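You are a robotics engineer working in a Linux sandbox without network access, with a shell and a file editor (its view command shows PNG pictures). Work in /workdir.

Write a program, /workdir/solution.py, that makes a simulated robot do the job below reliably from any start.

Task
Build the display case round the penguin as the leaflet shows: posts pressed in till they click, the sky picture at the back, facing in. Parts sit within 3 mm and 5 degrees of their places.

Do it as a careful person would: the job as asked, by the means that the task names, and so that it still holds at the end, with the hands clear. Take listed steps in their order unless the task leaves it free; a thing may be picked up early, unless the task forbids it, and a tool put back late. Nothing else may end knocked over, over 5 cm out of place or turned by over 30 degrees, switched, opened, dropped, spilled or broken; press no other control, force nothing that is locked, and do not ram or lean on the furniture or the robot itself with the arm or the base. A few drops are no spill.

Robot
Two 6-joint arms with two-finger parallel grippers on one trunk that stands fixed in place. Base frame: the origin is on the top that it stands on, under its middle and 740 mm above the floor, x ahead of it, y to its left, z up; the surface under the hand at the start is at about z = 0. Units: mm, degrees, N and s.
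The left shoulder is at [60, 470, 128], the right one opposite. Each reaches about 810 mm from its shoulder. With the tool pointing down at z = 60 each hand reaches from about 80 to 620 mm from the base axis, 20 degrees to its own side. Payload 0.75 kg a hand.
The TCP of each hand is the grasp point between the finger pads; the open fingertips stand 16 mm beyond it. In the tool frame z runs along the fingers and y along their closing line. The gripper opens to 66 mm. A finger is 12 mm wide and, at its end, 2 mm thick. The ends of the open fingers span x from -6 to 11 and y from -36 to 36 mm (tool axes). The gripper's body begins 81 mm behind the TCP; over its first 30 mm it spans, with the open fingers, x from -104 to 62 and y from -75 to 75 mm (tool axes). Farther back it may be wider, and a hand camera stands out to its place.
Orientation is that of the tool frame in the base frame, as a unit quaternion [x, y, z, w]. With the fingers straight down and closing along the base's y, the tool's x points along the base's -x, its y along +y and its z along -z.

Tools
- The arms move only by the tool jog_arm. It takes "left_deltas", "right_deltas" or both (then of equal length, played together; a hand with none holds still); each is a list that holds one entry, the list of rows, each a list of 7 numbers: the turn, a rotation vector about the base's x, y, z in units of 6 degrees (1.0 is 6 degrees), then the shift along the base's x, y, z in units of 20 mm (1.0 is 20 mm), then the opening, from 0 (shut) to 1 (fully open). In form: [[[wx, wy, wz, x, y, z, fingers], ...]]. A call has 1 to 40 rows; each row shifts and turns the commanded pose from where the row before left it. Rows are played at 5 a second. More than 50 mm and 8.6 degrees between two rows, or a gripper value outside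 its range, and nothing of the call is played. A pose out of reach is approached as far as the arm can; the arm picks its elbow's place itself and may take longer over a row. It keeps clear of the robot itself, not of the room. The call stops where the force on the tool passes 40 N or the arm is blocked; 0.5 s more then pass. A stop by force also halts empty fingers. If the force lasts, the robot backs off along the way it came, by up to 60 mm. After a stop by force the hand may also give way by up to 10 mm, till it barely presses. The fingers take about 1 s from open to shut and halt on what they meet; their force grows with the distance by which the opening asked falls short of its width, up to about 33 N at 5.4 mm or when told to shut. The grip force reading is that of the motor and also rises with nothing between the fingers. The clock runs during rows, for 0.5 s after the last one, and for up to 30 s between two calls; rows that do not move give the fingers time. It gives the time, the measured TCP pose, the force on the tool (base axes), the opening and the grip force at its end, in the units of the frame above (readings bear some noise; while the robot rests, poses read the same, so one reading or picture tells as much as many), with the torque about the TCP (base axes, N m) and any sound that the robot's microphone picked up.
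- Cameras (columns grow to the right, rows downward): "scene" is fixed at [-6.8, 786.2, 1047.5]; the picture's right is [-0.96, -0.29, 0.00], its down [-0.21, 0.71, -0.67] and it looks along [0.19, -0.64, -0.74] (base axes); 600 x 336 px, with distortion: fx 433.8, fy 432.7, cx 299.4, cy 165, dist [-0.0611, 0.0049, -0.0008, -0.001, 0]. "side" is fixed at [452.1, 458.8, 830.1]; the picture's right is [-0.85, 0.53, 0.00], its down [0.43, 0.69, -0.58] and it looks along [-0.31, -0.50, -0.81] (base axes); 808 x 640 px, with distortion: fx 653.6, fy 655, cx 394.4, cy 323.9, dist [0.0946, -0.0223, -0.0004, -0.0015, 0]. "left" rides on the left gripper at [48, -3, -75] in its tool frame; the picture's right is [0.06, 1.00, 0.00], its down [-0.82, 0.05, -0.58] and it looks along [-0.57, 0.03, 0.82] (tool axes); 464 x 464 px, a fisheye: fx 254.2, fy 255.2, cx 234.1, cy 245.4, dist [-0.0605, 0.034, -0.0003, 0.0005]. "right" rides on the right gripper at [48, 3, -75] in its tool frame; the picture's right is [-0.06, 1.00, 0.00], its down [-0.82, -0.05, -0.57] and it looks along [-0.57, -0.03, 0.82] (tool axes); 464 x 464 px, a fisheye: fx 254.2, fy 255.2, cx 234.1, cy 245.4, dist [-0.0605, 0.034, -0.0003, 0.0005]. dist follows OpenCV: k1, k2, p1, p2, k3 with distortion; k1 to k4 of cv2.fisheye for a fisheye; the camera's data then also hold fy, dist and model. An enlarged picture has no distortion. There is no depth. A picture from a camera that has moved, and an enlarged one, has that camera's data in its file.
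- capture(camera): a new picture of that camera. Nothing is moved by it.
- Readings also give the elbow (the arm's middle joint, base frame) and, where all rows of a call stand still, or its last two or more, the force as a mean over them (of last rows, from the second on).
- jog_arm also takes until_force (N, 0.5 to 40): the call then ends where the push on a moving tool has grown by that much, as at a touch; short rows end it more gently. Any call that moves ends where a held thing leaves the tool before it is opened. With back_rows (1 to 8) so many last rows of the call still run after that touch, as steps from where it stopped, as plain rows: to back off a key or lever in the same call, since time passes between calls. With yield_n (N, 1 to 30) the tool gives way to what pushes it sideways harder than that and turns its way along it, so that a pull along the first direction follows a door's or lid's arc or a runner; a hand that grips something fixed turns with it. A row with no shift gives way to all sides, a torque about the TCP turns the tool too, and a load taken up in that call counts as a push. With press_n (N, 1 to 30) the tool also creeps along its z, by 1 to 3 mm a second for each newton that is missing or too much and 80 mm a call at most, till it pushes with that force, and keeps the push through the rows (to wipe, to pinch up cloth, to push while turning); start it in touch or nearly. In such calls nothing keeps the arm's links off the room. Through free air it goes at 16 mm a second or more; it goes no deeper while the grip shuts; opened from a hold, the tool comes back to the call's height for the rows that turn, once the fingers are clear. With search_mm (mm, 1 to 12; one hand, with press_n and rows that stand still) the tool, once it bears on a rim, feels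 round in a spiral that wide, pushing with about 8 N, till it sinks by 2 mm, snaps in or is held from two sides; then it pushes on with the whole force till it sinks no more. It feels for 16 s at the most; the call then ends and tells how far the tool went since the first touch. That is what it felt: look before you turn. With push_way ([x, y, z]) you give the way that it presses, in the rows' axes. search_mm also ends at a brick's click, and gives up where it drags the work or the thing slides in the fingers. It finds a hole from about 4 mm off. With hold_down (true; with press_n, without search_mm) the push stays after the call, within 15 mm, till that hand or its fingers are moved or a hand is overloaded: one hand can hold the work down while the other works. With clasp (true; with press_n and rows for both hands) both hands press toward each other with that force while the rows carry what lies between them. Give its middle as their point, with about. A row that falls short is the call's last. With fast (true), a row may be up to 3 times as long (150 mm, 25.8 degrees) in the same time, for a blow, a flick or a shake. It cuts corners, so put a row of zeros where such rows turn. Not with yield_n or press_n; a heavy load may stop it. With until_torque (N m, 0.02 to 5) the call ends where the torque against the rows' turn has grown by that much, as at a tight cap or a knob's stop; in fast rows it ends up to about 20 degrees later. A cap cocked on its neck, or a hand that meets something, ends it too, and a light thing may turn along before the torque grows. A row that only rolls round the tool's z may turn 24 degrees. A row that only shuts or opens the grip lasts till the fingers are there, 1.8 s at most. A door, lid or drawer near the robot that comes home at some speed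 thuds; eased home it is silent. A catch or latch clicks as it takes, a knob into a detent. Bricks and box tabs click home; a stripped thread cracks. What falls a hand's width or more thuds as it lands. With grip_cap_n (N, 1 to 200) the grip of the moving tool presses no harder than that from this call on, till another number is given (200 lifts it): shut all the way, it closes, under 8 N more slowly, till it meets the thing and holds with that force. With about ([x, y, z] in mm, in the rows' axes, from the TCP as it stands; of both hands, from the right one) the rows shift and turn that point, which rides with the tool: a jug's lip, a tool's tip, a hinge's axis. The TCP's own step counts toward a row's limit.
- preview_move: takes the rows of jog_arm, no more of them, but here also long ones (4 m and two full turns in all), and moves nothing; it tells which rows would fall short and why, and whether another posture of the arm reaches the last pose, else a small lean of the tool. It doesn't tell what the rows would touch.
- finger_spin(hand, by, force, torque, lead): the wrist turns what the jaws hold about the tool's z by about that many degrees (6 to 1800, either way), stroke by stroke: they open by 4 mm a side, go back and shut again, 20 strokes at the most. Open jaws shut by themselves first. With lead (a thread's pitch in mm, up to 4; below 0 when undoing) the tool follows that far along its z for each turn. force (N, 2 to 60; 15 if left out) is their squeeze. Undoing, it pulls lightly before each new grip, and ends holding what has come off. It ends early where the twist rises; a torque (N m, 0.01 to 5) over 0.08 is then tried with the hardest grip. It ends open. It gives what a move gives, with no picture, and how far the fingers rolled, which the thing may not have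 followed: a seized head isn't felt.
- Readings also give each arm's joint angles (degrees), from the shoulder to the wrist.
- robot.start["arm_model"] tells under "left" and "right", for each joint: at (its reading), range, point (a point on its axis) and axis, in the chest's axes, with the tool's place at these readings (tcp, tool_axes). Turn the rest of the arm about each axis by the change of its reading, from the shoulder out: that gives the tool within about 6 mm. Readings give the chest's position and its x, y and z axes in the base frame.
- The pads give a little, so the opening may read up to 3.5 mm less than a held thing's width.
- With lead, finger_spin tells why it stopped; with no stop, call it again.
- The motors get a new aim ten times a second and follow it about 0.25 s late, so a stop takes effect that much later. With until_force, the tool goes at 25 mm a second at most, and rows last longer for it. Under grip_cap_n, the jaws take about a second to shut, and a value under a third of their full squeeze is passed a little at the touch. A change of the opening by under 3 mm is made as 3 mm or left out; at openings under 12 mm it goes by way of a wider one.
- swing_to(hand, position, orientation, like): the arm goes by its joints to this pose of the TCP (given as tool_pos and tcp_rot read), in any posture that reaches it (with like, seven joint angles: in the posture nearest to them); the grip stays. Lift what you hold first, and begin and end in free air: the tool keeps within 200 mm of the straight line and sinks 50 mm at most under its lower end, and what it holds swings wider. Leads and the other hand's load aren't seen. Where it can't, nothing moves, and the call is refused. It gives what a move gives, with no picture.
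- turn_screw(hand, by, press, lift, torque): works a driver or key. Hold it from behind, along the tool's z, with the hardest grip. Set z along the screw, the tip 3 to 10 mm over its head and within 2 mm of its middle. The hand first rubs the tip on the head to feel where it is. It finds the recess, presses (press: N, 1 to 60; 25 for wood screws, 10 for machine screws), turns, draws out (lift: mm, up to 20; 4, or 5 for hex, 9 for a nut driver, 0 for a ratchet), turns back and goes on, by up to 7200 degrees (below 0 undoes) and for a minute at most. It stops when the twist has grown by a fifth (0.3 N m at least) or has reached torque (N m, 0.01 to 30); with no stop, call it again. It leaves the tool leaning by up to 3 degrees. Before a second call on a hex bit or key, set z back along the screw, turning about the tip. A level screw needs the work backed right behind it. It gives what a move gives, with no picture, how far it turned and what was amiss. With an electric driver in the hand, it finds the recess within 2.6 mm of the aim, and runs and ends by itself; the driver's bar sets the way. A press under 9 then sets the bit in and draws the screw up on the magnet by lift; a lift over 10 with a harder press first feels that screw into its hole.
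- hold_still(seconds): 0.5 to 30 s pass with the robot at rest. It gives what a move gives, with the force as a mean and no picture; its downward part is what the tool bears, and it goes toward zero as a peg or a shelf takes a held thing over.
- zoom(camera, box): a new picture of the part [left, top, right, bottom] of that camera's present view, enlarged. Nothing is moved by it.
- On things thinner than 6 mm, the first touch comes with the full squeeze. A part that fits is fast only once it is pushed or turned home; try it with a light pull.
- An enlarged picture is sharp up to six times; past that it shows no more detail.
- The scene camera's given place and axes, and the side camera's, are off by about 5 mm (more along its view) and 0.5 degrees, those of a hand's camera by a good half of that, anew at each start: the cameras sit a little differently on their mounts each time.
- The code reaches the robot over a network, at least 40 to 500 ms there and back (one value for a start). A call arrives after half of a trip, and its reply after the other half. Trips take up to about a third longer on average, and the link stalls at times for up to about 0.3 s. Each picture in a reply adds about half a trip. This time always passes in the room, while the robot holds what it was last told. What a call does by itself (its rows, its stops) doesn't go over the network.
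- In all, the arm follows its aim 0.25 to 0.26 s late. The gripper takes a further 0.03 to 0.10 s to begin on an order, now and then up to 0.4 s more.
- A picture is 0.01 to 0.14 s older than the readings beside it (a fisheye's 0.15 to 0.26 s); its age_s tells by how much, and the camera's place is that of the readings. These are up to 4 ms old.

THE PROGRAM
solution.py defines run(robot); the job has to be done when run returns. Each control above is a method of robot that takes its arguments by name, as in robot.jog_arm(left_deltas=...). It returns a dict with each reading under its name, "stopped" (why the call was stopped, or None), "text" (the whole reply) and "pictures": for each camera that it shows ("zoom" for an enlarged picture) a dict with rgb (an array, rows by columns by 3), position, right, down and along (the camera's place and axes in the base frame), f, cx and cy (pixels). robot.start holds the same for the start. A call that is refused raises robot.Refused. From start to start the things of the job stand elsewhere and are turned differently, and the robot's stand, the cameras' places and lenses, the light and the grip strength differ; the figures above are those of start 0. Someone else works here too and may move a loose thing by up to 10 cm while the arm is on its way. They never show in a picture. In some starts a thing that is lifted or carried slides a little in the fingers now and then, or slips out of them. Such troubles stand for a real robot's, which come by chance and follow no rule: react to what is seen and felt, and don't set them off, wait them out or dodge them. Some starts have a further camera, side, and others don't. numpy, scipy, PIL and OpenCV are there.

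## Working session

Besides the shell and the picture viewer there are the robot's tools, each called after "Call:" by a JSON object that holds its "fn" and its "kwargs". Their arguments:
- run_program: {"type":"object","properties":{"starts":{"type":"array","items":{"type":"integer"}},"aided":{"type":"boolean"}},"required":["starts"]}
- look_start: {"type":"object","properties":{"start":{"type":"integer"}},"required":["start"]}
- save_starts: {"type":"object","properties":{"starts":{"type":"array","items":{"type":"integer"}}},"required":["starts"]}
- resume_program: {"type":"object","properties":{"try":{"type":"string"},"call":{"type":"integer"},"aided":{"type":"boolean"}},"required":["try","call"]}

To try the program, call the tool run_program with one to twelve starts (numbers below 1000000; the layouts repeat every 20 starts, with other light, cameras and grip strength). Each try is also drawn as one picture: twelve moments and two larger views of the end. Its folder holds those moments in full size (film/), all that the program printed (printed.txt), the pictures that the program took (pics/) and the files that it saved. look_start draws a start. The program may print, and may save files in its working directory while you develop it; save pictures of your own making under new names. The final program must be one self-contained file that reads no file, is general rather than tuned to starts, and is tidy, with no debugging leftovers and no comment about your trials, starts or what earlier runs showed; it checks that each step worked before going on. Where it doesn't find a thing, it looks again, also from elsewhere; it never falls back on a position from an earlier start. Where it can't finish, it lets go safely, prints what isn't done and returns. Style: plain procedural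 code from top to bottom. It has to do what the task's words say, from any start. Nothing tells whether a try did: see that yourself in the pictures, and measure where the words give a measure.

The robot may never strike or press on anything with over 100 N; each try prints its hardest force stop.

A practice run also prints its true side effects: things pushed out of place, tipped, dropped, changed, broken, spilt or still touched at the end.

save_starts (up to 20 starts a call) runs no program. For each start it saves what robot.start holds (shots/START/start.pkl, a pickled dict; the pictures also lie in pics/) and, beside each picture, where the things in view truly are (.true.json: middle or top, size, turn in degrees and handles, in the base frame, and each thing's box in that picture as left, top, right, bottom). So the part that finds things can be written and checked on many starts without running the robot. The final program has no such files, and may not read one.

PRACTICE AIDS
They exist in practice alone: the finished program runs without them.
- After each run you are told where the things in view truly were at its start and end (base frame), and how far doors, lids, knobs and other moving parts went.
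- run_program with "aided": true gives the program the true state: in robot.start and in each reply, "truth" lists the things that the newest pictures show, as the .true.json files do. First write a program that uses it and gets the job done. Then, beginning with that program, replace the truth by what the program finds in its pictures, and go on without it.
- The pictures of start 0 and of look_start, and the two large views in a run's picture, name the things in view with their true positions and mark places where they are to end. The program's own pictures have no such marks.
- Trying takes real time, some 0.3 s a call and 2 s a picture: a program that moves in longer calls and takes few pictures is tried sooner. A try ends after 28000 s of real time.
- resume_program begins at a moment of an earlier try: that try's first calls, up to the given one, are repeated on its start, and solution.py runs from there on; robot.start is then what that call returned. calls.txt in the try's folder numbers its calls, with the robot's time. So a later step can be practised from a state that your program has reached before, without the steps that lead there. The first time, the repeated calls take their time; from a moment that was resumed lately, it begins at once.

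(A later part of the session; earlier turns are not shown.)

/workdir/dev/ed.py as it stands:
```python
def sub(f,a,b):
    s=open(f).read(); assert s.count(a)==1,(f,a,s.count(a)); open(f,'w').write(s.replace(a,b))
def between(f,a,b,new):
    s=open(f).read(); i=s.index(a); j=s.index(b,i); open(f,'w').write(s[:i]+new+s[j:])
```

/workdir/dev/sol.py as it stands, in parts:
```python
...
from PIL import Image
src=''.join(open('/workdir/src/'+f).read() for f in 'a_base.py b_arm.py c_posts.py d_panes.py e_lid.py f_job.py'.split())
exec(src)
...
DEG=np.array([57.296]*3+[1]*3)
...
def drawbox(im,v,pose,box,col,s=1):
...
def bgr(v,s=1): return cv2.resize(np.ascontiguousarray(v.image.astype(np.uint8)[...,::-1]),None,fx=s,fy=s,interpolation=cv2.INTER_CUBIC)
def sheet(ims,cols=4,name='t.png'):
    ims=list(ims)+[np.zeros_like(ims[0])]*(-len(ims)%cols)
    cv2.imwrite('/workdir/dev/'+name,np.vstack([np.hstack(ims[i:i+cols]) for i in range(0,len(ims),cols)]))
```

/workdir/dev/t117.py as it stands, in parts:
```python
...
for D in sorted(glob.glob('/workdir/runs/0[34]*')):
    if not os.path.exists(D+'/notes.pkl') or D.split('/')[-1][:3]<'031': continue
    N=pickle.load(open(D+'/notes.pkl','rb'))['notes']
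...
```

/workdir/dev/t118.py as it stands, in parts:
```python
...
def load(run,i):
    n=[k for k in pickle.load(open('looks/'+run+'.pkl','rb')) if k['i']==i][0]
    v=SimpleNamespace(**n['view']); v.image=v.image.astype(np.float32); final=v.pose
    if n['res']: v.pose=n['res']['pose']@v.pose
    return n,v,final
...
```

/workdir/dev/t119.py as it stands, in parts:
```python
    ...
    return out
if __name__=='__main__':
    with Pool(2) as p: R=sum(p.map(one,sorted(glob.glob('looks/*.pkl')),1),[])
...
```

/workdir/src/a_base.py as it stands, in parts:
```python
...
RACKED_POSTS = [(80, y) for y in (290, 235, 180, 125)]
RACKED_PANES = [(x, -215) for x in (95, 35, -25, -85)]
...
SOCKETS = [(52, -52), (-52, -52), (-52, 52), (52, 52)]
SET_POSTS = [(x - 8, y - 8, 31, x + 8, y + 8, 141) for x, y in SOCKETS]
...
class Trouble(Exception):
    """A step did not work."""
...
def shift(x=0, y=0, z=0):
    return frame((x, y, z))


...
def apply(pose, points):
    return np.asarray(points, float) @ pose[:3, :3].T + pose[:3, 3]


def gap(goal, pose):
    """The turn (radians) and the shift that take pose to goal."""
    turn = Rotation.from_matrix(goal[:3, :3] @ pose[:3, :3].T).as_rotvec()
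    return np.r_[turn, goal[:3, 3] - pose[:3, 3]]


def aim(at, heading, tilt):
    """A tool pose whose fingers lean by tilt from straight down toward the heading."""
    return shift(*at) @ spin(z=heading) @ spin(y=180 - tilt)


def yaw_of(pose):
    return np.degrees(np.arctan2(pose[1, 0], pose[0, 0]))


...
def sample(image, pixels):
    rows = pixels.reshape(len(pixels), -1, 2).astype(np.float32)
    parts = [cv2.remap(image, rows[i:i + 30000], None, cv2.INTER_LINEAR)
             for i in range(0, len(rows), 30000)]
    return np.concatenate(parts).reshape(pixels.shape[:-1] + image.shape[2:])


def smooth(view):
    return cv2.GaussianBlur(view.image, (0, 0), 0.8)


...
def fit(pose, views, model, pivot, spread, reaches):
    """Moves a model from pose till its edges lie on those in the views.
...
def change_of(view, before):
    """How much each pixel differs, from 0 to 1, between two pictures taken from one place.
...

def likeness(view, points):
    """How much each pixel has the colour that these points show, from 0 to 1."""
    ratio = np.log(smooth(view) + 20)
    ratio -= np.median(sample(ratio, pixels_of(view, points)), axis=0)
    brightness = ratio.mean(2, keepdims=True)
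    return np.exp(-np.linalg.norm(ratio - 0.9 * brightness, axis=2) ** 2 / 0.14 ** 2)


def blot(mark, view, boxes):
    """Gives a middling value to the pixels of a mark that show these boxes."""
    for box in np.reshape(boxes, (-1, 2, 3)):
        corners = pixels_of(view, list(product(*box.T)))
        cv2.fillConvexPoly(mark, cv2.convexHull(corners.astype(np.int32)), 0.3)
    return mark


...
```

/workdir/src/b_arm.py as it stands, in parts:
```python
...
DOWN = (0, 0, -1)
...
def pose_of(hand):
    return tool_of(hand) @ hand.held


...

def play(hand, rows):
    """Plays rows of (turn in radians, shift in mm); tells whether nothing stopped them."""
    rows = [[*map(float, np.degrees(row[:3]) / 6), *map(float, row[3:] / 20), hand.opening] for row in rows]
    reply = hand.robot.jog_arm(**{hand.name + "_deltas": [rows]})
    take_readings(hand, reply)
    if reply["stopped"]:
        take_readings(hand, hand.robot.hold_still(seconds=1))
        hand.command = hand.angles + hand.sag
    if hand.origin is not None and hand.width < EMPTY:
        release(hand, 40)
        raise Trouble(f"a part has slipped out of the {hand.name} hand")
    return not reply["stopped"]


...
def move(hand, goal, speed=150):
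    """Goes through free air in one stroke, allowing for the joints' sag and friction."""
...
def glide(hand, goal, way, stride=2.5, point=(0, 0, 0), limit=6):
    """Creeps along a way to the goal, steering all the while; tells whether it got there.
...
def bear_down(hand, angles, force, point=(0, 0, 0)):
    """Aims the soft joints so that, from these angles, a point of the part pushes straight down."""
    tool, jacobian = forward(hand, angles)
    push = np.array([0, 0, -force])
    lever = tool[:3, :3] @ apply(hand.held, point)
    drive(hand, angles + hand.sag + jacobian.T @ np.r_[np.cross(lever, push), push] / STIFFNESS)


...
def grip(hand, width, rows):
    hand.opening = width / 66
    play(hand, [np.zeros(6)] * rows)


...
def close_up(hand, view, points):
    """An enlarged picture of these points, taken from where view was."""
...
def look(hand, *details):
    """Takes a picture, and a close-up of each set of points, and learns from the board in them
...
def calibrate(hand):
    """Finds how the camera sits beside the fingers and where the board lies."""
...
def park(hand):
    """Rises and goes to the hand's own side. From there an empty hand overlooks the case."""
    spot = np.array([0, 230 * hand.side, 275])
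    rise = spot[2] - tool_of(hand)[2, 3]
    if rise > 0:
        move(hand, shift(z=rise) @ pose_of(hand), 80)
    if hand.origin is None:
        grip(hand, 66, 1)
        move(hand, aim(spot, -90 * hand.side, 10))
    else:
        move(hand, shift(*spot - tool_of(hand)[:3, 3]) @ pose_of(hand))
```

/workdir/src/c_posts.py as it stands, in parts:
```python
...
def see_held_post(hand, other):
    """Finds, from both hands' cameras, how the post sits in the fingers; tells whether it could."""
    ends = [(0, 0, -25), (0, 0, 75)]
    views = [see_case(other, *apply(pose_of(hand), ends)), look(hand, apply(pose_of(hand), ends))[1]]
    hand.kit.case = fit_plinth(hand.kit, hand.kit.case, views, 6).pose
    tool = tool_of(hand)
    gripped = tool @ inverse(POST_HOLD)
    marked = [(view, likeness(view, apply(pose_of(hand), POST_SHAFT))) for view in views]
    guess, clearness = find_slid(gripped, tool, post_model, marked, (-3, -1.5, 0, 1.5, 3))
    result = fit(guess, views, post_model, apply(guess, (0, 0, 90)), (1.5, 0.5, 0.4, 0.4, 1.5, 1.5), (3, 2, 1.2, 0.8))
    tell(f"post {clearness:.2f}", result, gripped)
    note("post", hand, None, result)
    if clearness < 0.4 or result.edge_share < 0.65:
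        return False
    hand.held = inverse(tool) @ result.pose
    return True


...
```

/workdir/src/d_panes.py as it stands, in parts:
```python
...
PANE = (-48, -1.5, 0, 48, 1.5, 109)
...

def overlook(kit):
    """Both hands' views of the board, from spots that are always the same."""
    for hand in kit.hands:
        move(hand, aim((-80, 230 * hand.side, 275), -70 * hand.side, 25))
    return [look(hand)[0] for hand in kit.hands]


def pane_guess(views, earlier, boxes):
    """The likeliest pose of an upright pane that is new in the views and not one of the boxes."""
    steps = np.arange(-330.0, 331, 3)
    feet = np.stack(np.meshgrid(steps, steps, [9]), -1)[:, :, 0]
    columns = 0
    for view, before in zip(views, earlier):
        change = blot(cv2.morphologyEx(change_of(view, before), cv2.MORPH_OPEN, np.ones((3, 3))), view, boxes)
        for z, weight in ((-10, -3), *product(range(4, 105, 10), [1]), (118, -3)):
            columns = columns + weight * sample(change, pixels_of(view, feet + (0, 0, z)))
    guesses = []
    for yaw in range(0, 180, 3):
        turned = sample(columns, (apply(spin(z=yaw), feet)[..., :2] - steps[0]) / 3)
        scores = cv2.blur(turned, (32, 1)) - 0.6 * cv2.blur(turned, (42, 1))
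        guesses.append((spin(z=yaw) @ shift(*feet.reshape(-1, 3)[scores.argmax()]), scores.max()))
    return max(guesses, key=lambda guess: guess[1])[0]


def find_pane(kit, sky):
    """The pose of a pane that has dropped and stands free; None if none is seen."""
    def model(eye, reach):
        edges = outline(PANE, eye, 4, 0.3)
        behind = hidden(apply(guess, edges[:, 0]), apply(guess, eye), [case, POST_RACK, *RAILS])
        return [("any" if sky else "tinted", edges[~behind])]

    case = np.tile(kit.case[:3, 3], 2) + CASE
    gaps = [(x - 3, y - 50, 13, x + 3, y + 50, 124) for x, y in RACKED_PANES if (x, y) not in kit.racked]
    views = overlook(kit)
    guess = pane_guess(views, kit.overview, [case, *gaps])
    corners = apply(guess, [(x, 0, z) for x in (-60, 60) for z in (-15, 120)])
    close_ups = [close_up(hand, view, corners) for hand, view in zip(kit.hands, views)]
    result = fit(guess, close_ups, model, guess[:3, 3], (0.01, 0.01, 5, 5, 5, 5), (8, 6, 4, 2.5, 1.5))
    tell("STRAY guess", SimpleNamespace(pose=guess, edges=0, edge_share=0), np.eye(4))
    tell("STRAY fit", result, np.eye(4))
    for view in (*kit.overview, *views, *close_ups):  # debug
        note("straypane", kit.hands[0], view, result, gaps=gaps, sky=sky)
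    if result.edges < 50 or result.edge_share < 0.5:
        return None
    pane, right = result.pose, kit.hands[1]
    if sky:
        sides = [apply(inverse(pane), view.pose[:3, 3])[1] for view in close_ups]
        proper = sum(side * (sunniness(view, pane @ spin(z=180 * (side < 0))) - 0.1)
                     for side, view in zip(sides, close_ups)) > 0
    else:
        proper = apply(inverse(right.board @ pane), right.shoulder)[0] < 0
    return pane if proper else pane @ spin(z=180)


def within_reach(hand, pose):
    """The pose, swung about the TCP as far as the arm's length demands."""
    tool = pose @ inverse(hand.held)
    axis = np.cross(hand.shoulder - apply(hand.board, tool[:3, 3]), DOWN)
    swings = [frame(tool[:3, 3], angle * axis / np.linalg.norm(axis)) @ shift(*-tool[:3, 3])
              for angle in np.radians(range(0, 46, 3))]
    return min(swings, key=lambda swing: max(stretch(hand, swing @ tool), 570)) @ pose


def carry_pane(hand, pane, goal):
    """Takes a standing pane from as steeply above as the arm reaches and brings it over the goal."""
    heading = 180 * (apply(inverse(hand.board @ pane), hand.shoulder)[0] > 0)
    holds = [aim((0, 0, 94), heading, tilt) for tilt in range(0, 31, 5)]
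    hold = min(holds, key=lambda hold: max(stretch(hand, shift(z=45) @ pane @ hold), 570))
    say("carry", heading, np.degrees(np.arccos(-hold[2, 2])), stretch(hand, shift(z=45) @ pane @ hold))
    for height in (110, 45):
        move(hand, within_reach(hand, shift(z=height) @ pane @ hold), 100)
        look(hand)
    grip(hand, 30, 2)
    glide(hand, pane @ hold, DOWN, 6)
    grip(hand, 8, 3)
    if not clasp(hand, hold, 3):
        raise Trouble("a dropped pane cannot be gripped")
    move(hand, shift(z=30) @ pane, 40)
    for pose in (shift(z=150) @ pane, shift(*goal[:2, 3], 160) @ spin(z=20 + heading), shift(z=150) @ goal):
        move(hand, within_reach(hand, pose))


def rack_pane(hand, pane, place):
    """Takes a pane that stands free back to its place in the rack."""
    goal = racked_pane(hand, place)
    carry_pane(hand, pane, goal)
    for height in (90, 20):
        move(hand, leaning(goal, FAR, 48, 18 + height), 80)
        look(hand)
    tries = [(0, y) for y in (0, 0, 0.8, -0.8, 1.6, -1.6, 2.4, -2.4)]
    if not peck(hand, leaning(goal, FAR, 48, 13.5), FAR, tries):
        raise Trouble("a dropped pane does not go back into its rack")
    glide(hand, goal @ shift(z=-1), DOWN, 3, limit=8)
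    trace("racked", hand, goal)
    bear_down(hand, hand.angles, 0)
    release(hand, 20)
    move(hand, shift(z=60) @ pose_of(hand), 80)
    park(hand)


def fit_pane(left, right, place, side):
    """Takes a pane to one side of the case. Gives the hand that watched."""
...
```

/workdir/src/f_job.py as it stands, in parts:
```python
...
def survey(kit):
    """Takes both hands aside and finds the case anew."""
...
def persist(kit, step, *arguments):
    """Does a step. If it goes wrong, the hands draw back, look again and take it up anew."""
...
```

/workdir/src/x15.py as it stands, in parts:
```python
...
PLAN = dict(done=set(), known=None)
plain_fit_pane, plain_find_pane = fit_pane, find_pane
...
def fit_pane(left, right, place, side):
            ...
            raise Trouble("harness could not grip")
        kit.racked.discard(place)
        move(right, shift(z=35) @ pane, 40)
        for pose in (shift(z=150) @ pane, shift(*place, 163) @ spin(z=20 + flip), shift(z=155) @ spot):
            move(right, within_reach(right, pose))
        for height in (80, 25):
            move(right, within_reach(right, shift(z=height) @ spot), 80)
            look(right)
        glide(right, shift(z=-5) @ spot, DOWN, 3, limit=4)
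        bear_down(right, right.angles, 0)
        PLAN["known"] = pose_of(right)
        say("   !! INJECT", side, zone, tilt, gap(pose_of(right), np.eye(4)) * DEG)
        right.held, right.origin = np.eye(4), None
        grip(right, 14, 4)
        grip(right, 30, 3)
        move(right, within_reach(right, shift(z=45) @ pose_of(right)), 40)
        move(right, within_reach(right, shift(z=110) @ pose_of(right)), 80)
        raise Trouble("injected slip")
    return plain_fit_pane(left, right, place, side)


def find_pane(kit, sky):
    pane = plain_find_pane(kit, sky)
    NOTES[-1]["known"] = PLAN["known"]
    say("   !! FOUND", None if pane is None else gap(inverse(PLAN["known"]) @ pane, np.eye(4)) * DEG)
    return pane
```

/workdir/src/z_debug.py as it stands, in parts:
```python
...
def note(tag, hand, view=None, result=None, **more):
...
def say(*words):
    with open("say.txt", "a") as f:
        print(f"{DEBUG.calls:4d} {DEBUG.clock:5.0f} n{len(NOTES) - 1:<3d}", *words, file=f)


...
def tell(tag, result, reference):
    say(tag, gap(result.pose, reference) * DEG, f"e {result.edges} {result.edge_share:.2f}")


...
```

```bash
cd /workdir/src; PYTHONPATH=../dev python3 - <<'E'
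from ed import *
s=open('d_panes.py').read()
i=s.index('def within_reach('); j=s.index('def carry_pane(')
w=s[i:j]
open('d_panes.py','w').write(s[:i]+s[j:])
sub('b_arm.py','def play(hand, rows):',w+'def play(hand, rows):')
sub('b_arm.py','move(hand, shift(z=rise) @ pose_of(hand), 80)','move(hand, within_reach(hand, shift(z=rise) @ pose_of(hand)), 80)')
sub('d_panes.py','''    move(hand, shift(z=60) @ pose_of(hand), 80)
    park(hand)
''','''    move(hand, shift(z=60) @ pose_of(hand), 80)
    move(hand, aim((*place, 230), 20, 0))
    park(hand)
''')
E
./mk x15.py; cat ../dev/sm
```

```text
unused []
long lines [1108, 1652]
#!/bin/bash
# sm BATCH : one line of events for each try
for r in /workdir/runs/$1*; do echo -n "${r##*start}: "; grep -E "POST|PANE|LID|clicked|peck|NOT|home|FINAL|TROUBLE|RETRY|LOST|MOVED|!!|fingers" $r/say.txt | sed 's/  */ /g; s/^ //' | awk '$4=="POST"{printf "P "; next} $4=="PANE"{printf "| %s%s ",$5,substr($6,1,1); next} $4=="LID"{printf "| LID "; next} $4=="clicked"{if($5!="True")printf "noclick "; next} /snap/{next} $4=="home"{if($5<0.15)printf "h%s ",$5; next} $4=="fingers"{if($5<0.85)printf "f%s ",$5; next} $4=="FINAL"{$1=$2=$3=$4=""; printf "%s", $0; next} {$2=""; printf "<%s> ", $0}'; echo; done
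```

Call:
{"fn": "run_program", "kwargs": {"starts": [636,627,628]}}

```text
start 636: the program ran to its end; ended at 558 s after 385 calls; force stops 0; side effects: none; picture: runs/045_start636/film.png
truly, at the start (base frame, mm): sky pane middle [370.0, -215.0, 68.0], turned -90.0 degrees; clear pane middle [310.0, -215.0, 68.0], turned -90.0 degrees; clear pane middle [250.0, -215.0, 68.0], turned -90.0 degrees; clear pane middle [190.0, -215.0, 68.0], turned -90.0 degrees; case lid middle [148.0, 215.0, 22.0], turned -15.0 degrees; grooved corner post middle [355.0, 290.0, 75.0], turned -90.0 degrees; grooved corner post middle [355.0, 235.0, 75.0], turned -90.0 degrees; grooved corner post middle [355.0, 180.0, 75.0], turned -90.0 degrees; grooved corner post middle [355.0, 125.0, 75.0], turned -90.0 degrees; penguin plinth middle [275.0, 0.0, 54.0], turned -90.0 degrees; blue work board middle [295.0, 0.0, 16.0], turned -90.0 degrees; display case leaflet middle [582.0, -80.0, 133.0], turned -92.0 degrees
truly, at the end (base frame, mm): sky pane middle [247.0, -126.0, 61.0], turned -65.0 degrees; clear pane middle [310.0, -215.0, 68.0], turned -90.0 degrees; clear pane middle [248.0, -215.0, 68.0], turned -90.0 degrees; clear pane middle [190.0, -215.0, 68.0], turned -90.0 degrees; case lid middle [148.0, 215.0, 22.0], turned -15.0 degrees; grooved corner post middle [327.0, -52.0, 83.0], turned -91.0 degrees; grooved corner post middle [223.0, -52.0, 83.0], turned -90.0 degrees; grooved corner post middle [223.0, 52.0, 83.0], turned -90.0 degrees; grooved corner post middle [327.0, 52.0, 83.0], turned -91.0 degrees; penguin plinth middle [275.0, 0.0, 54.0], turned -90.0 degrees; blue work board middle [295.0, 0.0, 16.0], turned -90.0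 degrees; display case leaflet middle [582.0, -80.0, 133.0], turned -92.0 degrees; clay doughnut middle [240.0, 580.0, 9.0], turned 90.0 degrees
Stopped, since the sky picture is not to be seen. Not done: sky pane, left pane, right pane, front pane, lid.

start 627: the program ran to its end; ended at 503 s after 367 calls; force stops 0; side effects: none; picture: runs/045_start627/film.png
truly, at the start (base frame, mm): sky pane middle [420.0, -265.0, 68.0], turned -90.0 degrees; clear pane middle [360.0, -265.0, 68.0], turned -90.0 degrees; clear pane middle [300.0, -265.0, 68.0], turned -90.0 degrees; clear pane middle [240.0, -265.0, 68.0], turned -90.0 degrees; case lid middle [263.0, 218.0, 22.0], turned 65.0 degrees; grooved corner post middle [405.0, 240.0, 75.0], turned -90.0 degrees; grooved corner post middle [405.0, 185.0, 75.0], turned -90.0 degrees; grooved corner post middle [405.0, 130.0, 75.0], turned -90.0 degrees; grooved corner post middle [405.0, 75.0, 75.0], turned -90.0 degrees; penguin plinth middle [325.0, -50.0, 54.0], turned -90.0 degrees; blue work board middle [345.0, -50.0, 16.0], turned -90.0 degrees; display case leaflet middle [628.0, 3.0, 133.0], turned -91.0 degrees
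truly, at the end (base frame, mm): sky pane middle [461.0, -112.0, 11.0], turned -38.0 degrees; clear pane middle [360.0, -265.0, 68.0], turned -90.0 degrees; clear pane middle [300.0, -265.0, 68.0], turned -90.0 degrees; clear pane middle [240.0, -265.0, 68.0], turned -90.0 degrees; case lid middle [263.0, 218.0, 22.0], turned 65.0 degrees; grooved corner post middle [376.0, -101.0, 83.0], turned -90.0 degrees; grooved corner post middle [272.0, -101.0, 83.0], turned -90.0 degrees; grooved corner post middle [272.0, 3.0, 83.0], turned -91.0 degrees; grooved corner post middle [376.0, 3.0, 83.0], turned -90.0 degrees; penguin plinth middle [324.0, -49.0, 54.0], turned -90.0 degrees; blue work board middle [345.0, -50.0, 16.0], turned -90.0 degrees; display case leaflet middle [628.0, 3.0, 133.0], turned -91.0 degrees; clay doughnut middle [290.0, 530.0, 9.0], turned 90.0 degrees
Stopped, since the sky picture is not to be seen. Not done: sky pane, left pane, right pane, front pane, lid.

start 628: the program ran to its end; ended at 586 s after 433 calls; force stops 0; side effects: none; picture: runs/045_start628/film.png
truly, at the start (base frame, mm): sky pane middle [370.0, -165.0, 68.0], turned -90.0 degrees; clear pane middle [310.0, -165.0, 68.0], turned -90.0 degrees; clear pane middle [250.0, -165.0, 68.0], turned -90.0 degrees; clear pane middle [190.0, -165.0, 68.0], turned -90.0 degrees; case lid middle [228.0, 353.0, 22.0], turned 89.0 degrees; grooved corner post middle [355.0, 340.0, 75.0], turned -90.0 degrees; grooved corner post middle [355.0, 285.0, 75.0], turned -90.0 degrees; grooved corner post middle [355.0, 230.0, 75.0], turned -90.0 degrees; grooved corner post middle [355.0, 175.0, 75.0], turned -90.0 degrees; penguin plinth middle [275.0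, 50.0, 54.0], turned -90.0 degrees; blue work board middle [295.0, 50.0, 16.0], turned -90.0 degrees; display case leaflet middle [576.0, 70.0, 133.0], turned -89.0 degrees
truly, at the end (base frame, mm): sky pane middle [370.0, -121.0, 67.0], turned -90.0 degrees; clear pane middle [310.0, -165.0, 68.0], turned -90.0 degrees; clear pane middle [250.0, -165.0, 68.0], turned -90.0 degrees; clear pane middle [190.0, -165.0, 68.0], turned -90.0 degrees; case lid middle [228.0, 353.0, 22.0], turned 89.0 degrees; grooved corner post middle [327.0, -2.0, 83.0], turned -90.0 degrees; grooved corner post middle [223.0, -3.0, 83.0], turned -90.0 degrees; grooved corner post middle [222.0, 101.0, 83.0], turned -90.0 degrees; grooved corner post middle [326.0, 102.0, 83.0], turned -90.0 degrees; penguin plinth middle [274.0, 49.0, 54.0], turned -90.0 degrees; blue work board middle [295.0, 50.0, 16.0], turned -90.0 degrees; display case leaflet middle [576.0, 70.0, 133.0], turned -89.0 degrees; clay doughnut middle [240.0, 630.0, 9.0], turned 90.0 degrees
Stopped, since the sky picture is not to be seen. Not done: sky pane, left pane, right pane, front pane, lid.
```

```bash
cd /workdir/runs; for d in 045_start636 045_start627 045_start628; do echo == $d; awk '$2>300' $d/say.txt | tail -n +1 | awk '/INJECT/{f=1} {a[NR]=$0} END{for(i=1;i<=NR;i++) if(a[i]~/INJECT/){s=i-14;break}; for(i=s;i<=NR&&i<s+90;i++) print a[i]}' | cut -c1-150; done
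```

```text
== 045_start636
 294   411 n68    glide  r -0.2 0.3 0.3 | -0.4 0.3 17.7 F -0.1 1.2 1.8 0.0
 295   412 n68    glide  r -0.3 0.4 0.3 | 0.1 0.6 11.4 F 1.4 0.4 1.7 0
 296   413 n68    glide  r -0.2 0.3 0.2 | 0.2 0.6 7.1 F -0.1 0.9 1.8 0.9
 297   414 n68    glide  r -0.3 0.4 0.2 | 0.0 0.2 2.6 F 0.9 -0.1 2.2 0
 298   416 n68    glide  r -0.4 0.1 0.3 | 0.2 -0.4 0.6 F 0.6 0.5 1.9 0
 299   417 n68    glide  r -0.3 0.2 0.2 | 0.3 -0.3 0.1 F 1.3 1.9 1.9 0.7
 310   440 n70    glide  r 0.2 0.2 -0.0 | -0.8 -0.3 25.9 F 1.1 1.0 2.5 1.1
 311   441 n70    glide  r 0.1 0.2 -0.1 | -0.5 -0.2 22.3 F -0.1 0.8 1.4 0.5
 312   442 n70    glide  r 0.1 0.2 -0.1 | -0.7 -0.7 19.0 F 1.1 1.5 1.6 0.2
 313   444 n70    glide  r 0.0 0.2 -0.1 | -0.3 0.1 16.2 F 0.4 0.0 1.0 0.4
 314   445 n70    glide  r 0.0 0.2 -0.1 | 0.1 1.1 14.2 F 1.0 1.3 1.3 1.4
 315   446 n70    glide  r 0.0 0.2 -0.1 | 1.0 -0.2 10.8 F 0.4 0.0 2.1 1.0
 316   447 n70    glide  r 0.0 0.2 -0.2 | 0.4 -0.8 7.6 F 0.4 1.1 0.9 0.8
 317   448 n70    glide  r 0.0 0.2 -0.2 | 1.1 0.1 4.5 F 0.2 2.0 6.3 0.7
 318   450 n70     !! INJECT back between 0 [   0.22    0.08  114.96  -10.5  -118.32    8.51]
 322   458 n70  RETRY injected slip
 329   467 n71  case [ 0.    0.   -0.02 -0.11  0.09  0.  ] e 27 0.84
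 335   475 n73  STRAY guess [   0.    0.   90. -126.   12.    9.] e 0 0.00
 335   475 n73  STRAY fit [   0.      0.     86.37 -128.12   18.13   20.98] e 35 0.17
 335   475 n79     !! FOUND None
 337   480 n80  sky [0 0 0 0]
 339   482 n81  sky [0 0 0 0]
 341   484 n82  sky [0 0 0 0]
 341   484 n82  RETRY the sky picture is not to be seen
 348   496 n83  case [0.   0.   0.07 0.18 0.03 0.  ] e 27 0.84
 354   505 n85  STRAY guess [   0.    0.   90. -126.   24.    9.] e 0 0.00
 354   505 n85  STRAY fit [   0.      0.     88.48 -129.7    27.23   19.99] e 69 0.33
 354   505 n91     !! FOUND None
 356   512 n92  sky [0 0 0 0]
 358   514 n93  sky [0 0 0 0]
 360   516 n94  sky [ 0.    0.    0.   -0.02]
 360   516 n94  RETRY the sky picture is not to be seen
 367   527 n95  case [-0.    0.    0.14 -0.16 -0.16  0.  ] e 28 0.88
 373   536 n97  STRAY guess [   0.    0.   90. -126.   18.    9.] e 0 0.00
 373   536 n97  STRAY fit [   0.      0.     87.53 -127.67   30.49   11.21] e 34 0.16
 373   536 n103    !! FOUND None
 375   543 n104 sky [0 0 0 0]
 377   545 n105 sky [0 0 0 0]
 379   547 n106 sky [0 0 0 0]
 379   547 n106 TROUBLE the sky picture is not to be seen
== 045_start627
 279   367 n68    glide  r -0.1 0.0 -0.1 | -0.1 1.1 23.7 F -0.3 -0.7 1.9 1.7
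 280   368 n68    glide  r -0.2 0.1 -0.1 | -1.1 0.6 17.9 F 0.2 0.0 1.0 1.9
 281   369 n68    glide  r -0.1 0.0 -0.2 | -0.6 0.8 12.6 F 0.5 0.8 1.6 2.7
 282   370 n68    glide  r -0.1 0.0 -0.2 | -0.3 0.9 7.4 F 0.6 -0.3 1.6 3.1
 283   372 n68    glide  r -0.1 0.0 -0.2 | 0.3 0.3 3.0 F 0.7 -0.2 1.0 2.0
 284   373 n68    glide  r -0.2 0.1 -0.2 | 0.5 -0.8 0.2 F 0.6 -0.4 1.6 0.6
 295   394 n70    glide  r -0.2 0.3 -0.2 | -1.7 -1.7 22.9 F -0.2 0.6 0.7 0
 296   396 n70    glide  r -0.4 0.4 -0.3 | -1.9 -0.8 18.7 F -1.3 -1.4 0.4 0
 297   397 n70    glide  r -0.1 0.1 -0.3 | -0.6 0.4 17.7 F 0.5 0.2 1.3 2.1
 298   398 n70    glide  r -0.3 0.3 -0.3 | -0.8 0.2 14.0 F -1.6 -0.2 1.1 1.4
 299   399 n70    glide  r -0.2 0.3 -0.3 | -0.8 0.3 10.7 F 1.1 -0.4 1.8 1.1
 300   400 n70    glide  r -0.2 0.3 -0.3 | -0.2 0.4 9.2 F -0.5 0.6 0.9 2.5
 301   401 n70    glide  r -0.1 0.1 -0.3 | 0.2 1.1 5.7 F 0.5 0.2 1.8 2.0
 302   402 n70    glide  r -0.0 -0.0 -0.2 | 0.9 1.5 3.1 F 0.2 2.3 7.7 2.0
 303   404 n70     !! INJECT back behind 0 [  -0.17   -0.25  140.69  121.32 -112.21    7.13]
 307   413 n70  RETRY injected slip
 314   424 n71  case [ 0.   -0.   -0.06 -0.08  0.11 -0.  ] e 30 0.94
 320   432 n73  STRAY guess [   0.      0.    165.   -328.07   50.64    9.  ] e 0 0.00
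 320   432 n73  STRAY fit [  -0.     -0.    160.97 -329.31   50.99    8.4 ] e 73 0.35
 320   432 n79     !! FOUND None
 322   438 n80  sky [0 0 0 0]
 324   440 n81  sky [0 0 0 0]
 326   442 n82  sky [0 0 0 0]
 326   442 n82  RETRY the sky picture is not to be seen
 332   451 n83  case [ 0.    0.    0.12  0.18 -0.05 -0.  ] e 29 0.91
 338   459 n85  STRAY guess [   0.      0.     30.   -288.26   55.28    9.  ] e 0 0.00
 338   459 n85  STRAY fit [   0.     -0.     30.77 -289.     57.06    5.97] e 55 0.26
 338   459 n91     !! FOUND None
 340   464 n92  sky [0 0 0 0]
 342   466 n93  sky [0 0 0 0]
 344   468 n94  sky [0 0 0 0]
 344   468 n94  RETRY the sky picture is not to be seen
 350   477 n95  case [-0.   -0.   -0.11 -0.05  0.02 -0.  ] e 29 0.91
 356   484 n97  STRAY guess [   0.      0.    120.   -306.95   75.66    9.  ] e 0 0.00
 356   484 n97  STRAY fit [   0.      0.    118.41 -304.87   76.25    7.37] e 49 0.24
 356   484 n103    !! FOUND None
 358   490 n104 sky [0 0 0 0]
 360   491 n105 sky [0 0 0 0]
 362   493 n106 sky [0 0 0 0]
 362   493 n106 TROUBLE the sky picture is not to be seen
== 045_start628
 287   373 n68    glide  r 0.1 -0.0 0.1 | 0.1 -1.3 11.1 F 0.9 0.8 2.3 2.0
 288   374 n68    glide  r 0.2 -0.2 -0.1 | -0.1 -1.2 6.7 F 0.5 0.1 1.7 2.6
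 289   375 n68    glide  r 0.2 -0.2 -0.2 | 0.8 -0.8 3.5 F -0.7 0.3 1.6 2.5
 290   376 n68    glide  r 0.2 -0.2 -0.2 | 0.6 -0.8 2.0 F 0.7 0.3 2.2 2.6
 291   377 n68    glide  r 0.2 -0.2 -0.2 | 0.5 -0.1 0.6 F 0.7 0.6 1.0 2.4
 292   378 n68    glide  r 0.2 -0.2 -0.2 | 0.5 -0.2 -0.5 F 1.2 0.9 2.6 2.5
 303   399 n70    glide  r -0.5 0.2 0.3 | -0.1 -2.3 20.7 F 0.1 0.7 1.5 0
 304   400 n70    glide  r -0.2 0.2 0.2 | 0.7 -1.2 17.3 F 0.8 1.2 1.4 0
 305   401 n70    glide  r -0.1 0.1 0.2 | 0.5 -1.0 15.7 F 1.4 1.3 2.0 1.4
 306   402 n70    glide  r 0.0 0.1 0.1 | 0.7 -0.0 13.3 F -0.1 -0.2 2.1 2.0
 307   404 n70    glide  r 0.0 0.1 0.1 | 0.7 0.5 9.8 F 0.5 1.9 0.5 1.5
 308   405 n70    glide  r -0.1 0.3 0.0 | 0.1 -0.3 6.7 F -0.2 1.2 0.9 1.4
 309   406 n70    glide  r -0.1 0.3 0.0 | -0.0 0.1 4.1 F -0.5 0.2 1.1 1.8
 310   407 n70    glide  r 0.0 0.1 -0.1 | 0.1 0.5 3.1 F 0.6 2.4 9.2 2.6
 311   408 n70     !! INJECT back front 10 [   0.11    0.1    89.71 -111.1    -1.84    7.05]
 315   417 n70  RETRY injected slip
 322   426 n71  case [ 0.    0.   -0.   -0.14  0.01 -0.  ] e 28 0.88
 328   433 n73  STRAY guess [   0.      0.    111.    -86.73 -226.1     9.  ] e 0 0.00
 328   433 n73  STRAY fit [  -0.     -0.    105.95  -87.08 -219.16    7.66] e 78 0.45
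 328   433 n79     !! FOUND None
 330   438 n80  sky [0 0 0 0]
 332   441 n81  sky [0 0 0 0]
 334   443 n82  sky [0 0 0 0]
 334   443 n82  RETRY the sky picture is not to be seen
 340   452 n83  case [-0.   -0.    0.1   0.28 -0.1  -0.  ] e 29 0.91
 346   459 n85  STRAY guess [   0.      0.    138.   -268.71  -20.45    9.  ] e 0 0.00
 346   459 n85  STRAY fit [   0.      0.    136.74 -266.27  -19.43    6.16] e 42 0.20
 346   459 n91     !! FOUND None
 348   464 n92  sky [0 0 0 0]
 350   467 n93  sky [0 0 0 0]
 352   469 n94  sky [0 0 0 0]
 352   469 n94  RETRY the sky picture is not to be seen
 359   479 n95  case [ 0.    0.    0.26 -0.07  0.18 -0.  ] e 28 0.88
 365   486 n97  STRAY guess [   0.    0.   90. -111.  -48.    9.] e 0 0.00
 365   486 n97  STRAY fit [   0.      0.     90.1  -111.03  -40.62    8.14] e 145 0.70
 365   486 n103    !! FOUND [ -0.13   0.     0.4  -38.78  -0.27   1.09]
 365   486 n103 carry 0 0.0 540.281277953336
 371   497 n105   glide  r -0.3 -0.1 0.2 | 1.9 -0.4 37.0 F 1.4 8.6 1.4 0
 372   498 n105   glide  r -0.0 -0.1 0.2 | 1.3 0.4 32.1 F 0.7 2.9 2.1 1.2
 373   499 n105   glide  r -0.1 -0.1 0.1 | 0.9 -0.9 26.1 F 0.0 2.1 2.1 1.2
 374   500 n105   glide  r 0.2 -0.2 -0.1 | 1.1 0.6 23.0 F 0.7 -0.4 2.3 4.0
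 375   501 n105   glide  r 0.1 -0.1 0.1 | -0.4 -0.7 15.4 F 0.6 2.4 2.1 2.4
 376   502 n105   glide  r 0.2 -0.1 -0.0 | -0.5 -1.2 10.3 F 0.8 1.2 1.6 3.3
 377   504 n105   glide  r 0.2 -0.1 0.1 | -0.4 0.2 6.1 F -0.1 1.3 2.4 3.7
 378   505 n105   glide  r 0.2 -0.1 0.1 | -0.5 0.5 4.1 F 0.3 -0.2 2.3 4.5
 379   506 n105   glide  r 0.2 -0.1 0.1 | -0.2 0.5 3.0 F 0.4 0.7 2.1 5.2
 380   507 n105   glide  r -0.0 -0.0 0.2 | -0.8 -1.4 -1.0 F 0.7 2.2 2.3 2.5
 391   528 n107   glide  r -0.5 0.2 0.3 | -1.5 -2.5 16.0 F 0.5 0.2 -0.3 0
 392   529 n107   glide  r -0.3 0.0 0.3 | -0.9 -1.7 15.9 F 1.4 1.2 1.9 1.5
 393   530 n107   glide  r -0.4 -0.1 0.3 | -1.5 -0.2 15.2 F 0.2 -0.5 0.8 2.4
 394   531 n107   glide  r -0.0 -0.1 0.3 | -0.8 1.0 13.4 F 1.1 1.6 1.9 2.2
 395   532 n107   glide  r -0.1 -0.2 0.3 | -1.0 0.5 12.2 F 0.3 1.0 1.4 2.6
 396   533 n107   glide  r -0.0 -0.1 0.3 | -0.7 1.1 11.7 F 0.6 1.3 1.8 3.7
 397   534 n107   glide  r -0.1 -0.3 0.3 | -0.3 1.2 9.8 F 0.6 1.1 0.7 3.4
 398   535 n107   glide  r -0.1 -0.2 0.3 | -0.4 -0.3 8.2 F 0.3 1.6 2.2 3.4
 399   536 n107   glide  r -0.1 -0.2 0.2 | 0.5 -0.4 6.4 F -0.5 -0.1 1.4 3.2
 400   537 n107   glide  r -0.0 -0.1 0.2 | 0.9 0.6 5.3 F -0.3 1.0 1.4 3.7
 401   538 n107   glide  r -0.1 -0.1 0.2 | 0.1 -0.3 2.9 F 1.5 1.5 1.6 3.0
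 402   540 n107   glide  r -0.1 -0.1 0.2 | 0.3 -0.1 1.9 F 1.2 1.1 0.6 3.3
 403   541 n107   glide  r -0.1 -0.1 0.2 | 0.3 -0.1 1.4 F -1.1 -2.6 4.5 4.0
 404   542 n107   glide  r -0.1 -0.2 0.1 | 0.6 -0.3 1.5 F 0.9 0.0 8.1 5.3
 404   542 n107 peck
 407   545 n107   glide  r -0.3 0.1 0.1 | -0.6 -2.1 1.5 F -1.7 -1.2 -0.1 1.6
 408   546 n107   glide  r -0.3 0.1 0.1 | -0.4 -1.8 0.1 F -1.7 -2.9 0.0 1.4
 409   547 n107   glide  r -3.0 0.5 0.2 | 0.1 0.9 10.0 F 3.1 5.0 0.1 0
 410   548 n107   glide  r -1.7 0.3 0.1 | -0.7 -0.7 5.3 F 5.4 5.6 -1.1 0
 411   550 n107   glide  r -0.9 0.4 0.2 | -0.0 0.3 3.3 F 5.0 5.0 0.4 0.4
 412   551 n107   glide  r -0.6 0.4 0.1 | -0.1 -0.0 2.2 F 5.1 4.5 -0.3 0.7
 413   552 n107   glide  r -0.3 0.3 0.2 | 0.3 0.2 1.3 F 4.0 4.8 -0.3 1.1
 414   553 n107   glide  r -0.2 0.2 0.2 | 0.3 0.5 0.9 F 3.4 4.1 0.5 1.9
 415   554 n107   glide  r -0.3 0.3 0.1 | -0.5 -0.3 -1.2 F 3.8 5.2 -0.1 1.0
 415   554 n107   racked r -0.3 0.3 0.1 | -0.5 -0.3 -2.2 F 3.8 5.2 -0.1 w 1.9
 424   573 n108 sky [0 0 0 0]
 426   575 n109 sky [0 0 0 0]
 428   577 n110 sky [0 0 0 0]
 428   577 n110 TROUBLE the sky picture is not to be seen
```

```bash
cd /workdir/dev; cat > t122.py <<'E'
from sol import *
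def mk(n):
    v=SimpleNamespace(**n['view']); v.image=v.image.astype(np.float32); return v
def groups(D):
    N=[n for n in pickle.load(open(D+'/notes.pkl','rb'))['notes'] if n['tag']=='straypane']
    return [N[i:i+6] for i in range(0,len(N),6)]
if __name__=='__main__':
    G=groups('/workdir/runs/'+sys.argv[1])[int(sys.argv[2])]
    V=[mk(n) for n in G]; known=G[-1]['known']
    ims=[]
    for k in (0,1):
        before,view=V[k],V[2+k]
        print(gap(view.pose,before.pose)*DEG)
        im=bgr(view); drawbox(im,view,known,PANE,(0,0,255))
        ch=change_of(view,before)
        ims+=[bgr(before),im,cv2.cvtColor((ch*255).astype(np.uint8),cv2.COLOR_GRAY2BGR)]
    sheet(ims,3)
E
python3 t122.py 045_start628 0
```

```text
[-0.06  0.01  0.47  0.48 -1.16  3.83]
[-1.09  0.12  0.41  5.52  2.58  8.49]
```

View /workdir/dev/t.png

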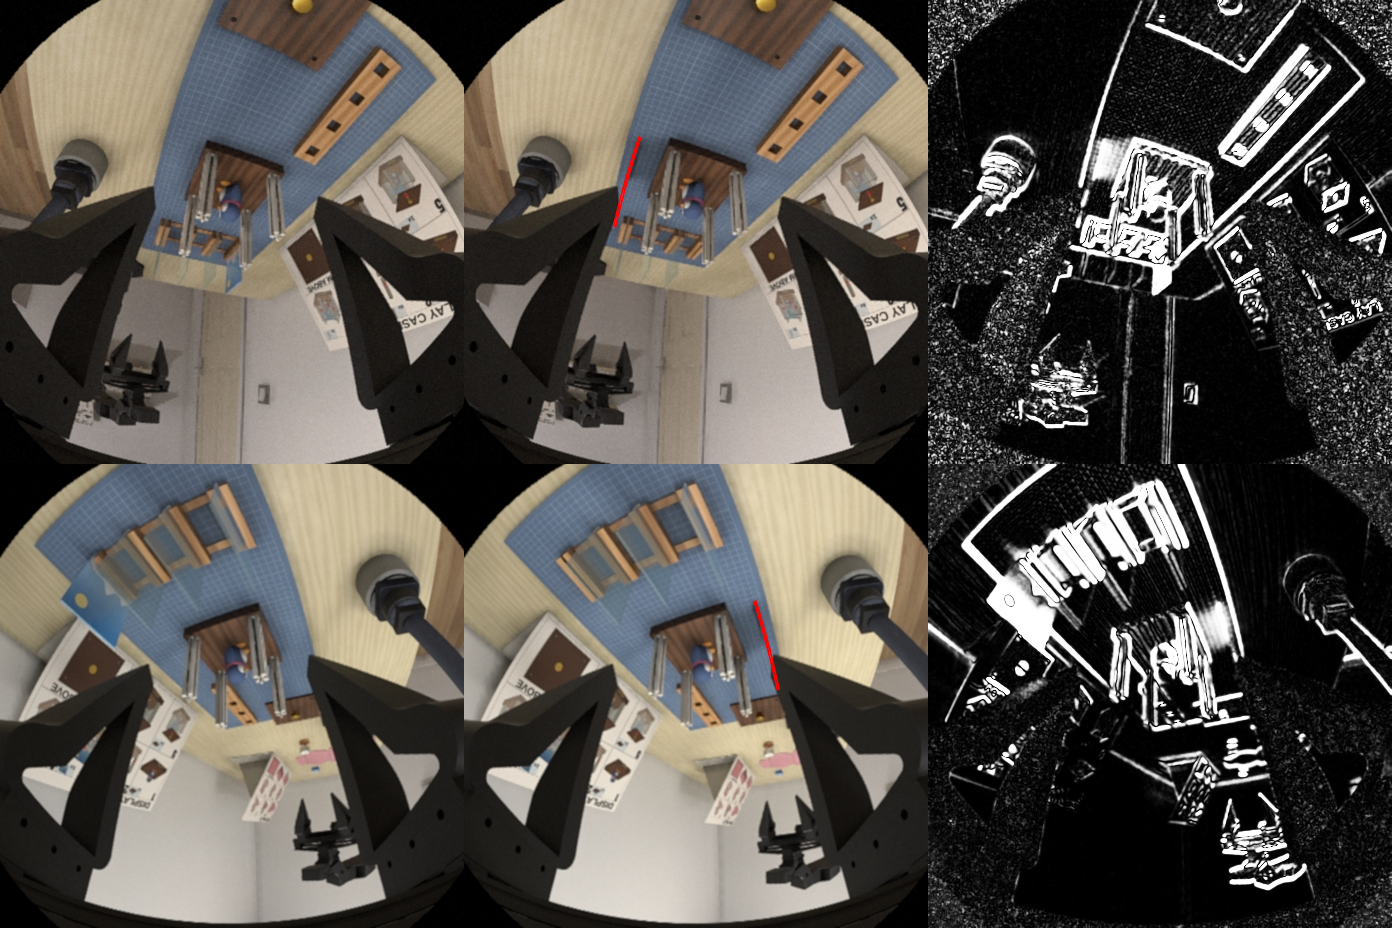

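```bash
cd /workdir/dev; cat > t123.py <<'E'
from t122 import *
def aligned(before, view):
    now, then = (cv2.GaussianBlur(each.image[..., 0], (0, 0), 1.5) for each in (view, before))
    flow = cv2.calcOpticalFlowFarneback(now, then, None, 0.5, 3, 41, 3, 7, 1.5, 0)
    return SimpleNamespace(image=sample(before.image, flow + np.indices(now.shape).T))
G=groups('/workdir/runs/'+sys.argv[1])[int(sys.argv[2])]
V=[mk(n) for n in G]; known=G[-1]['known']
ims=[]
for k in (0,1):
    before,view=V[k],V[2+k]
    im=bgr(view)
    ch=change_of(view,aligned(before,view))
    ch2=cv2.morphologyEx(ch, cv2.MORPH_OPEN, np.ones((3, 3)))
    ims+=[im]+[cv2.cvtColor((c*255).astype(np.uint8),cv2.COLOR_GRAY2BGR) for c in (ch,ch2)]
sheet(ims,3)
E
python3 t123.py 045_start636 0
```

```text
(no output)
```

View /workdir/dev/t.png

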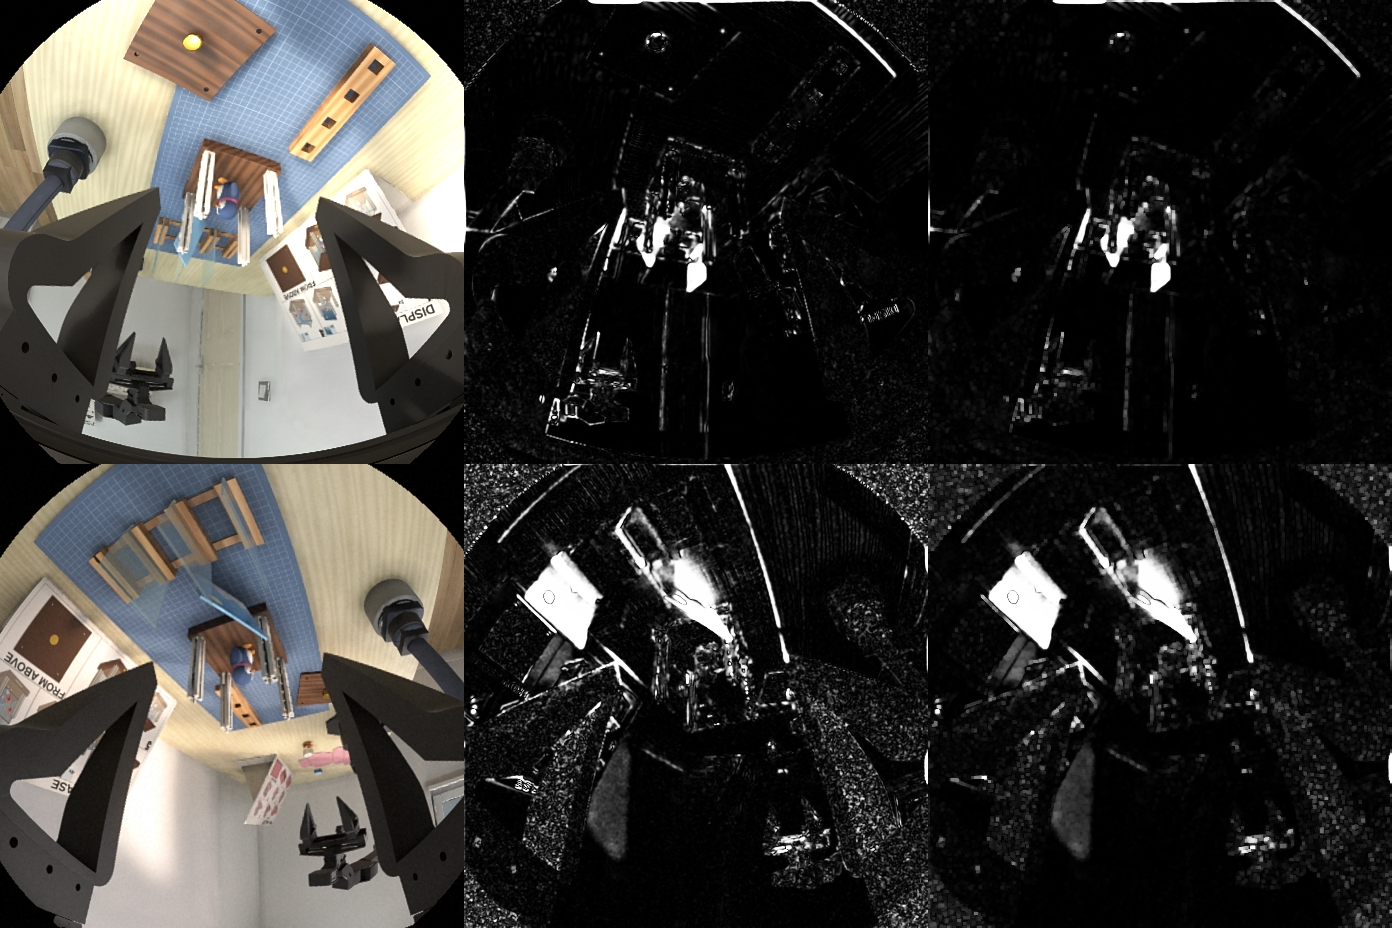

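```bash
cd /workdir/src; PYTHONPATH=../dev python3 - <<'E'
from ed import *
sub('a_base.py','''def likeness(view, points):''','''def aligned(before, view):
    """An earlier picture from nearly the same place, warped to lie on the view."""
    now, then = (smooth(each)[..., 0] for each in (view, before))
    flow = cv2.calcOpticalFlowFarneback(now, then, None, 0.5, 3, 41, 3, 7, 1.5, 0)
    return SimpleNamespace(image=sample(before.image, flow + np.indices(now.shape).T))


def likeness(view, points):''')
between('d_panes.py','def overlook(kit):','def pane_guess(','''def overlook(kit):
    """Four views of the board, from spots that are always the same."""
    views = []
    for x, heading in ((70, 100), (-80, 70)):
        for hand in kit.hands:
            move(hand, aim((x, 230 * hand.side, 275), -heading * hand.side, 25))
        views += [look(hand)[0] for hand in kit.hands]
        extra(kit, views[-2:])  # debug
    return views


''')
sub('d_panes.py','change = blot(cv2.morphologyEx(change_of(view, before), cv2.MORPH_OPEN, np.ones((3, 3))), view, boxes)','change = blot(change_of(view, aligned(before, view)), view, boxes)')
sub('d_panes.py','''    corners = apply(guess, [(x, 0, z) for x in (-60, 60) for z in (-15, 120)])
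    close_ups = [close_up(hand, view, corners) for hand, view in zip(kit.hands, views)]
    result = fit(guess, close_ups,''','''    result = fit(guess, views,''')
sub('d_panes.py','(*kit.overview, *views, *close_ups)','(*kit.overview, *views)')
sub('d_panes.py','for view in close_ups]','for view in views]')
sub('d_panes.py','zip(sides, close_ups)','zip(sides, views)')
sub('d_panes.py','''    tell("STRAY guess", SimpleNamespace(pose=guess, edges=0, edge_share=0), np.eye(4))
''','''    say("STRAY guess", guess[:3, 3], yaw_of(guess))
''')
sub('x15.py','''        glide(right, shift(z=-5) @ spot, DOWN, 3, limit=4)
        bear_down(right, right.angles, 0)
''','''        glide(right, shift(z=1.5) @ spot, DOWN, 3, limit=5)
''')
sub('x15.py','''        grip(right, 14, 4)
        grip(right, 30, 3)
''','''        grip(right, 30, 6)
''')
sub('x15.py','''    return plain_fit_pane(left, right, place, side)
''','''    return plain_fit_pane(left, right, place, side)


def extra(kit, views):
    if PLAN["known"] is not None:
        corners = apply(PLAN["known"], [(x, 0, z) for x in (-60, 60) for z in (-15, 120)])
        for hand, view in zip(kit.hands, views):
            note("strayzoom", hand, close_up(hand, view, corners))


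def build(kit, undone):
    left, right = kit.hands
    calibrate(left)
    calibrate(right)
    sky = persist(kit, find_sky, right)
    clear = [place for place in RACKED_PANES if place != sky]
    survey(kit)
    for place, (x, y), post in zip(RACKED_POSTS, SOCKETS, SET_POSTS):
        persist(kit, fit_post, left, right, place, shift(x, y, 31))
        kit.posts.append(post)
    survey(kit)
    kit.overview = persist(kit, overlook, kit)
    for place, side in ((sky, "back"), (clear[2], "left"), (clear[0], "right"), (clear[1], "front")):
        for go in range(3):
            try:
                fit_pane(left, right, place, side)
                say("   !! DONE", side)
                break
            except Trouble as trouble:
                say("RETRY", trouble)
                survey(kit)
        else:
            say("   !! FAILED", side)
            if right.origin is not None or left.origin is not None:
                raise Trouble("harness ends")
''')
E
cat >> z_debug.py <<'E'


def extra(kit, views):
    pass
E
./mk x15.py
```

```text
unused []
long lines [1115, 1661]
```

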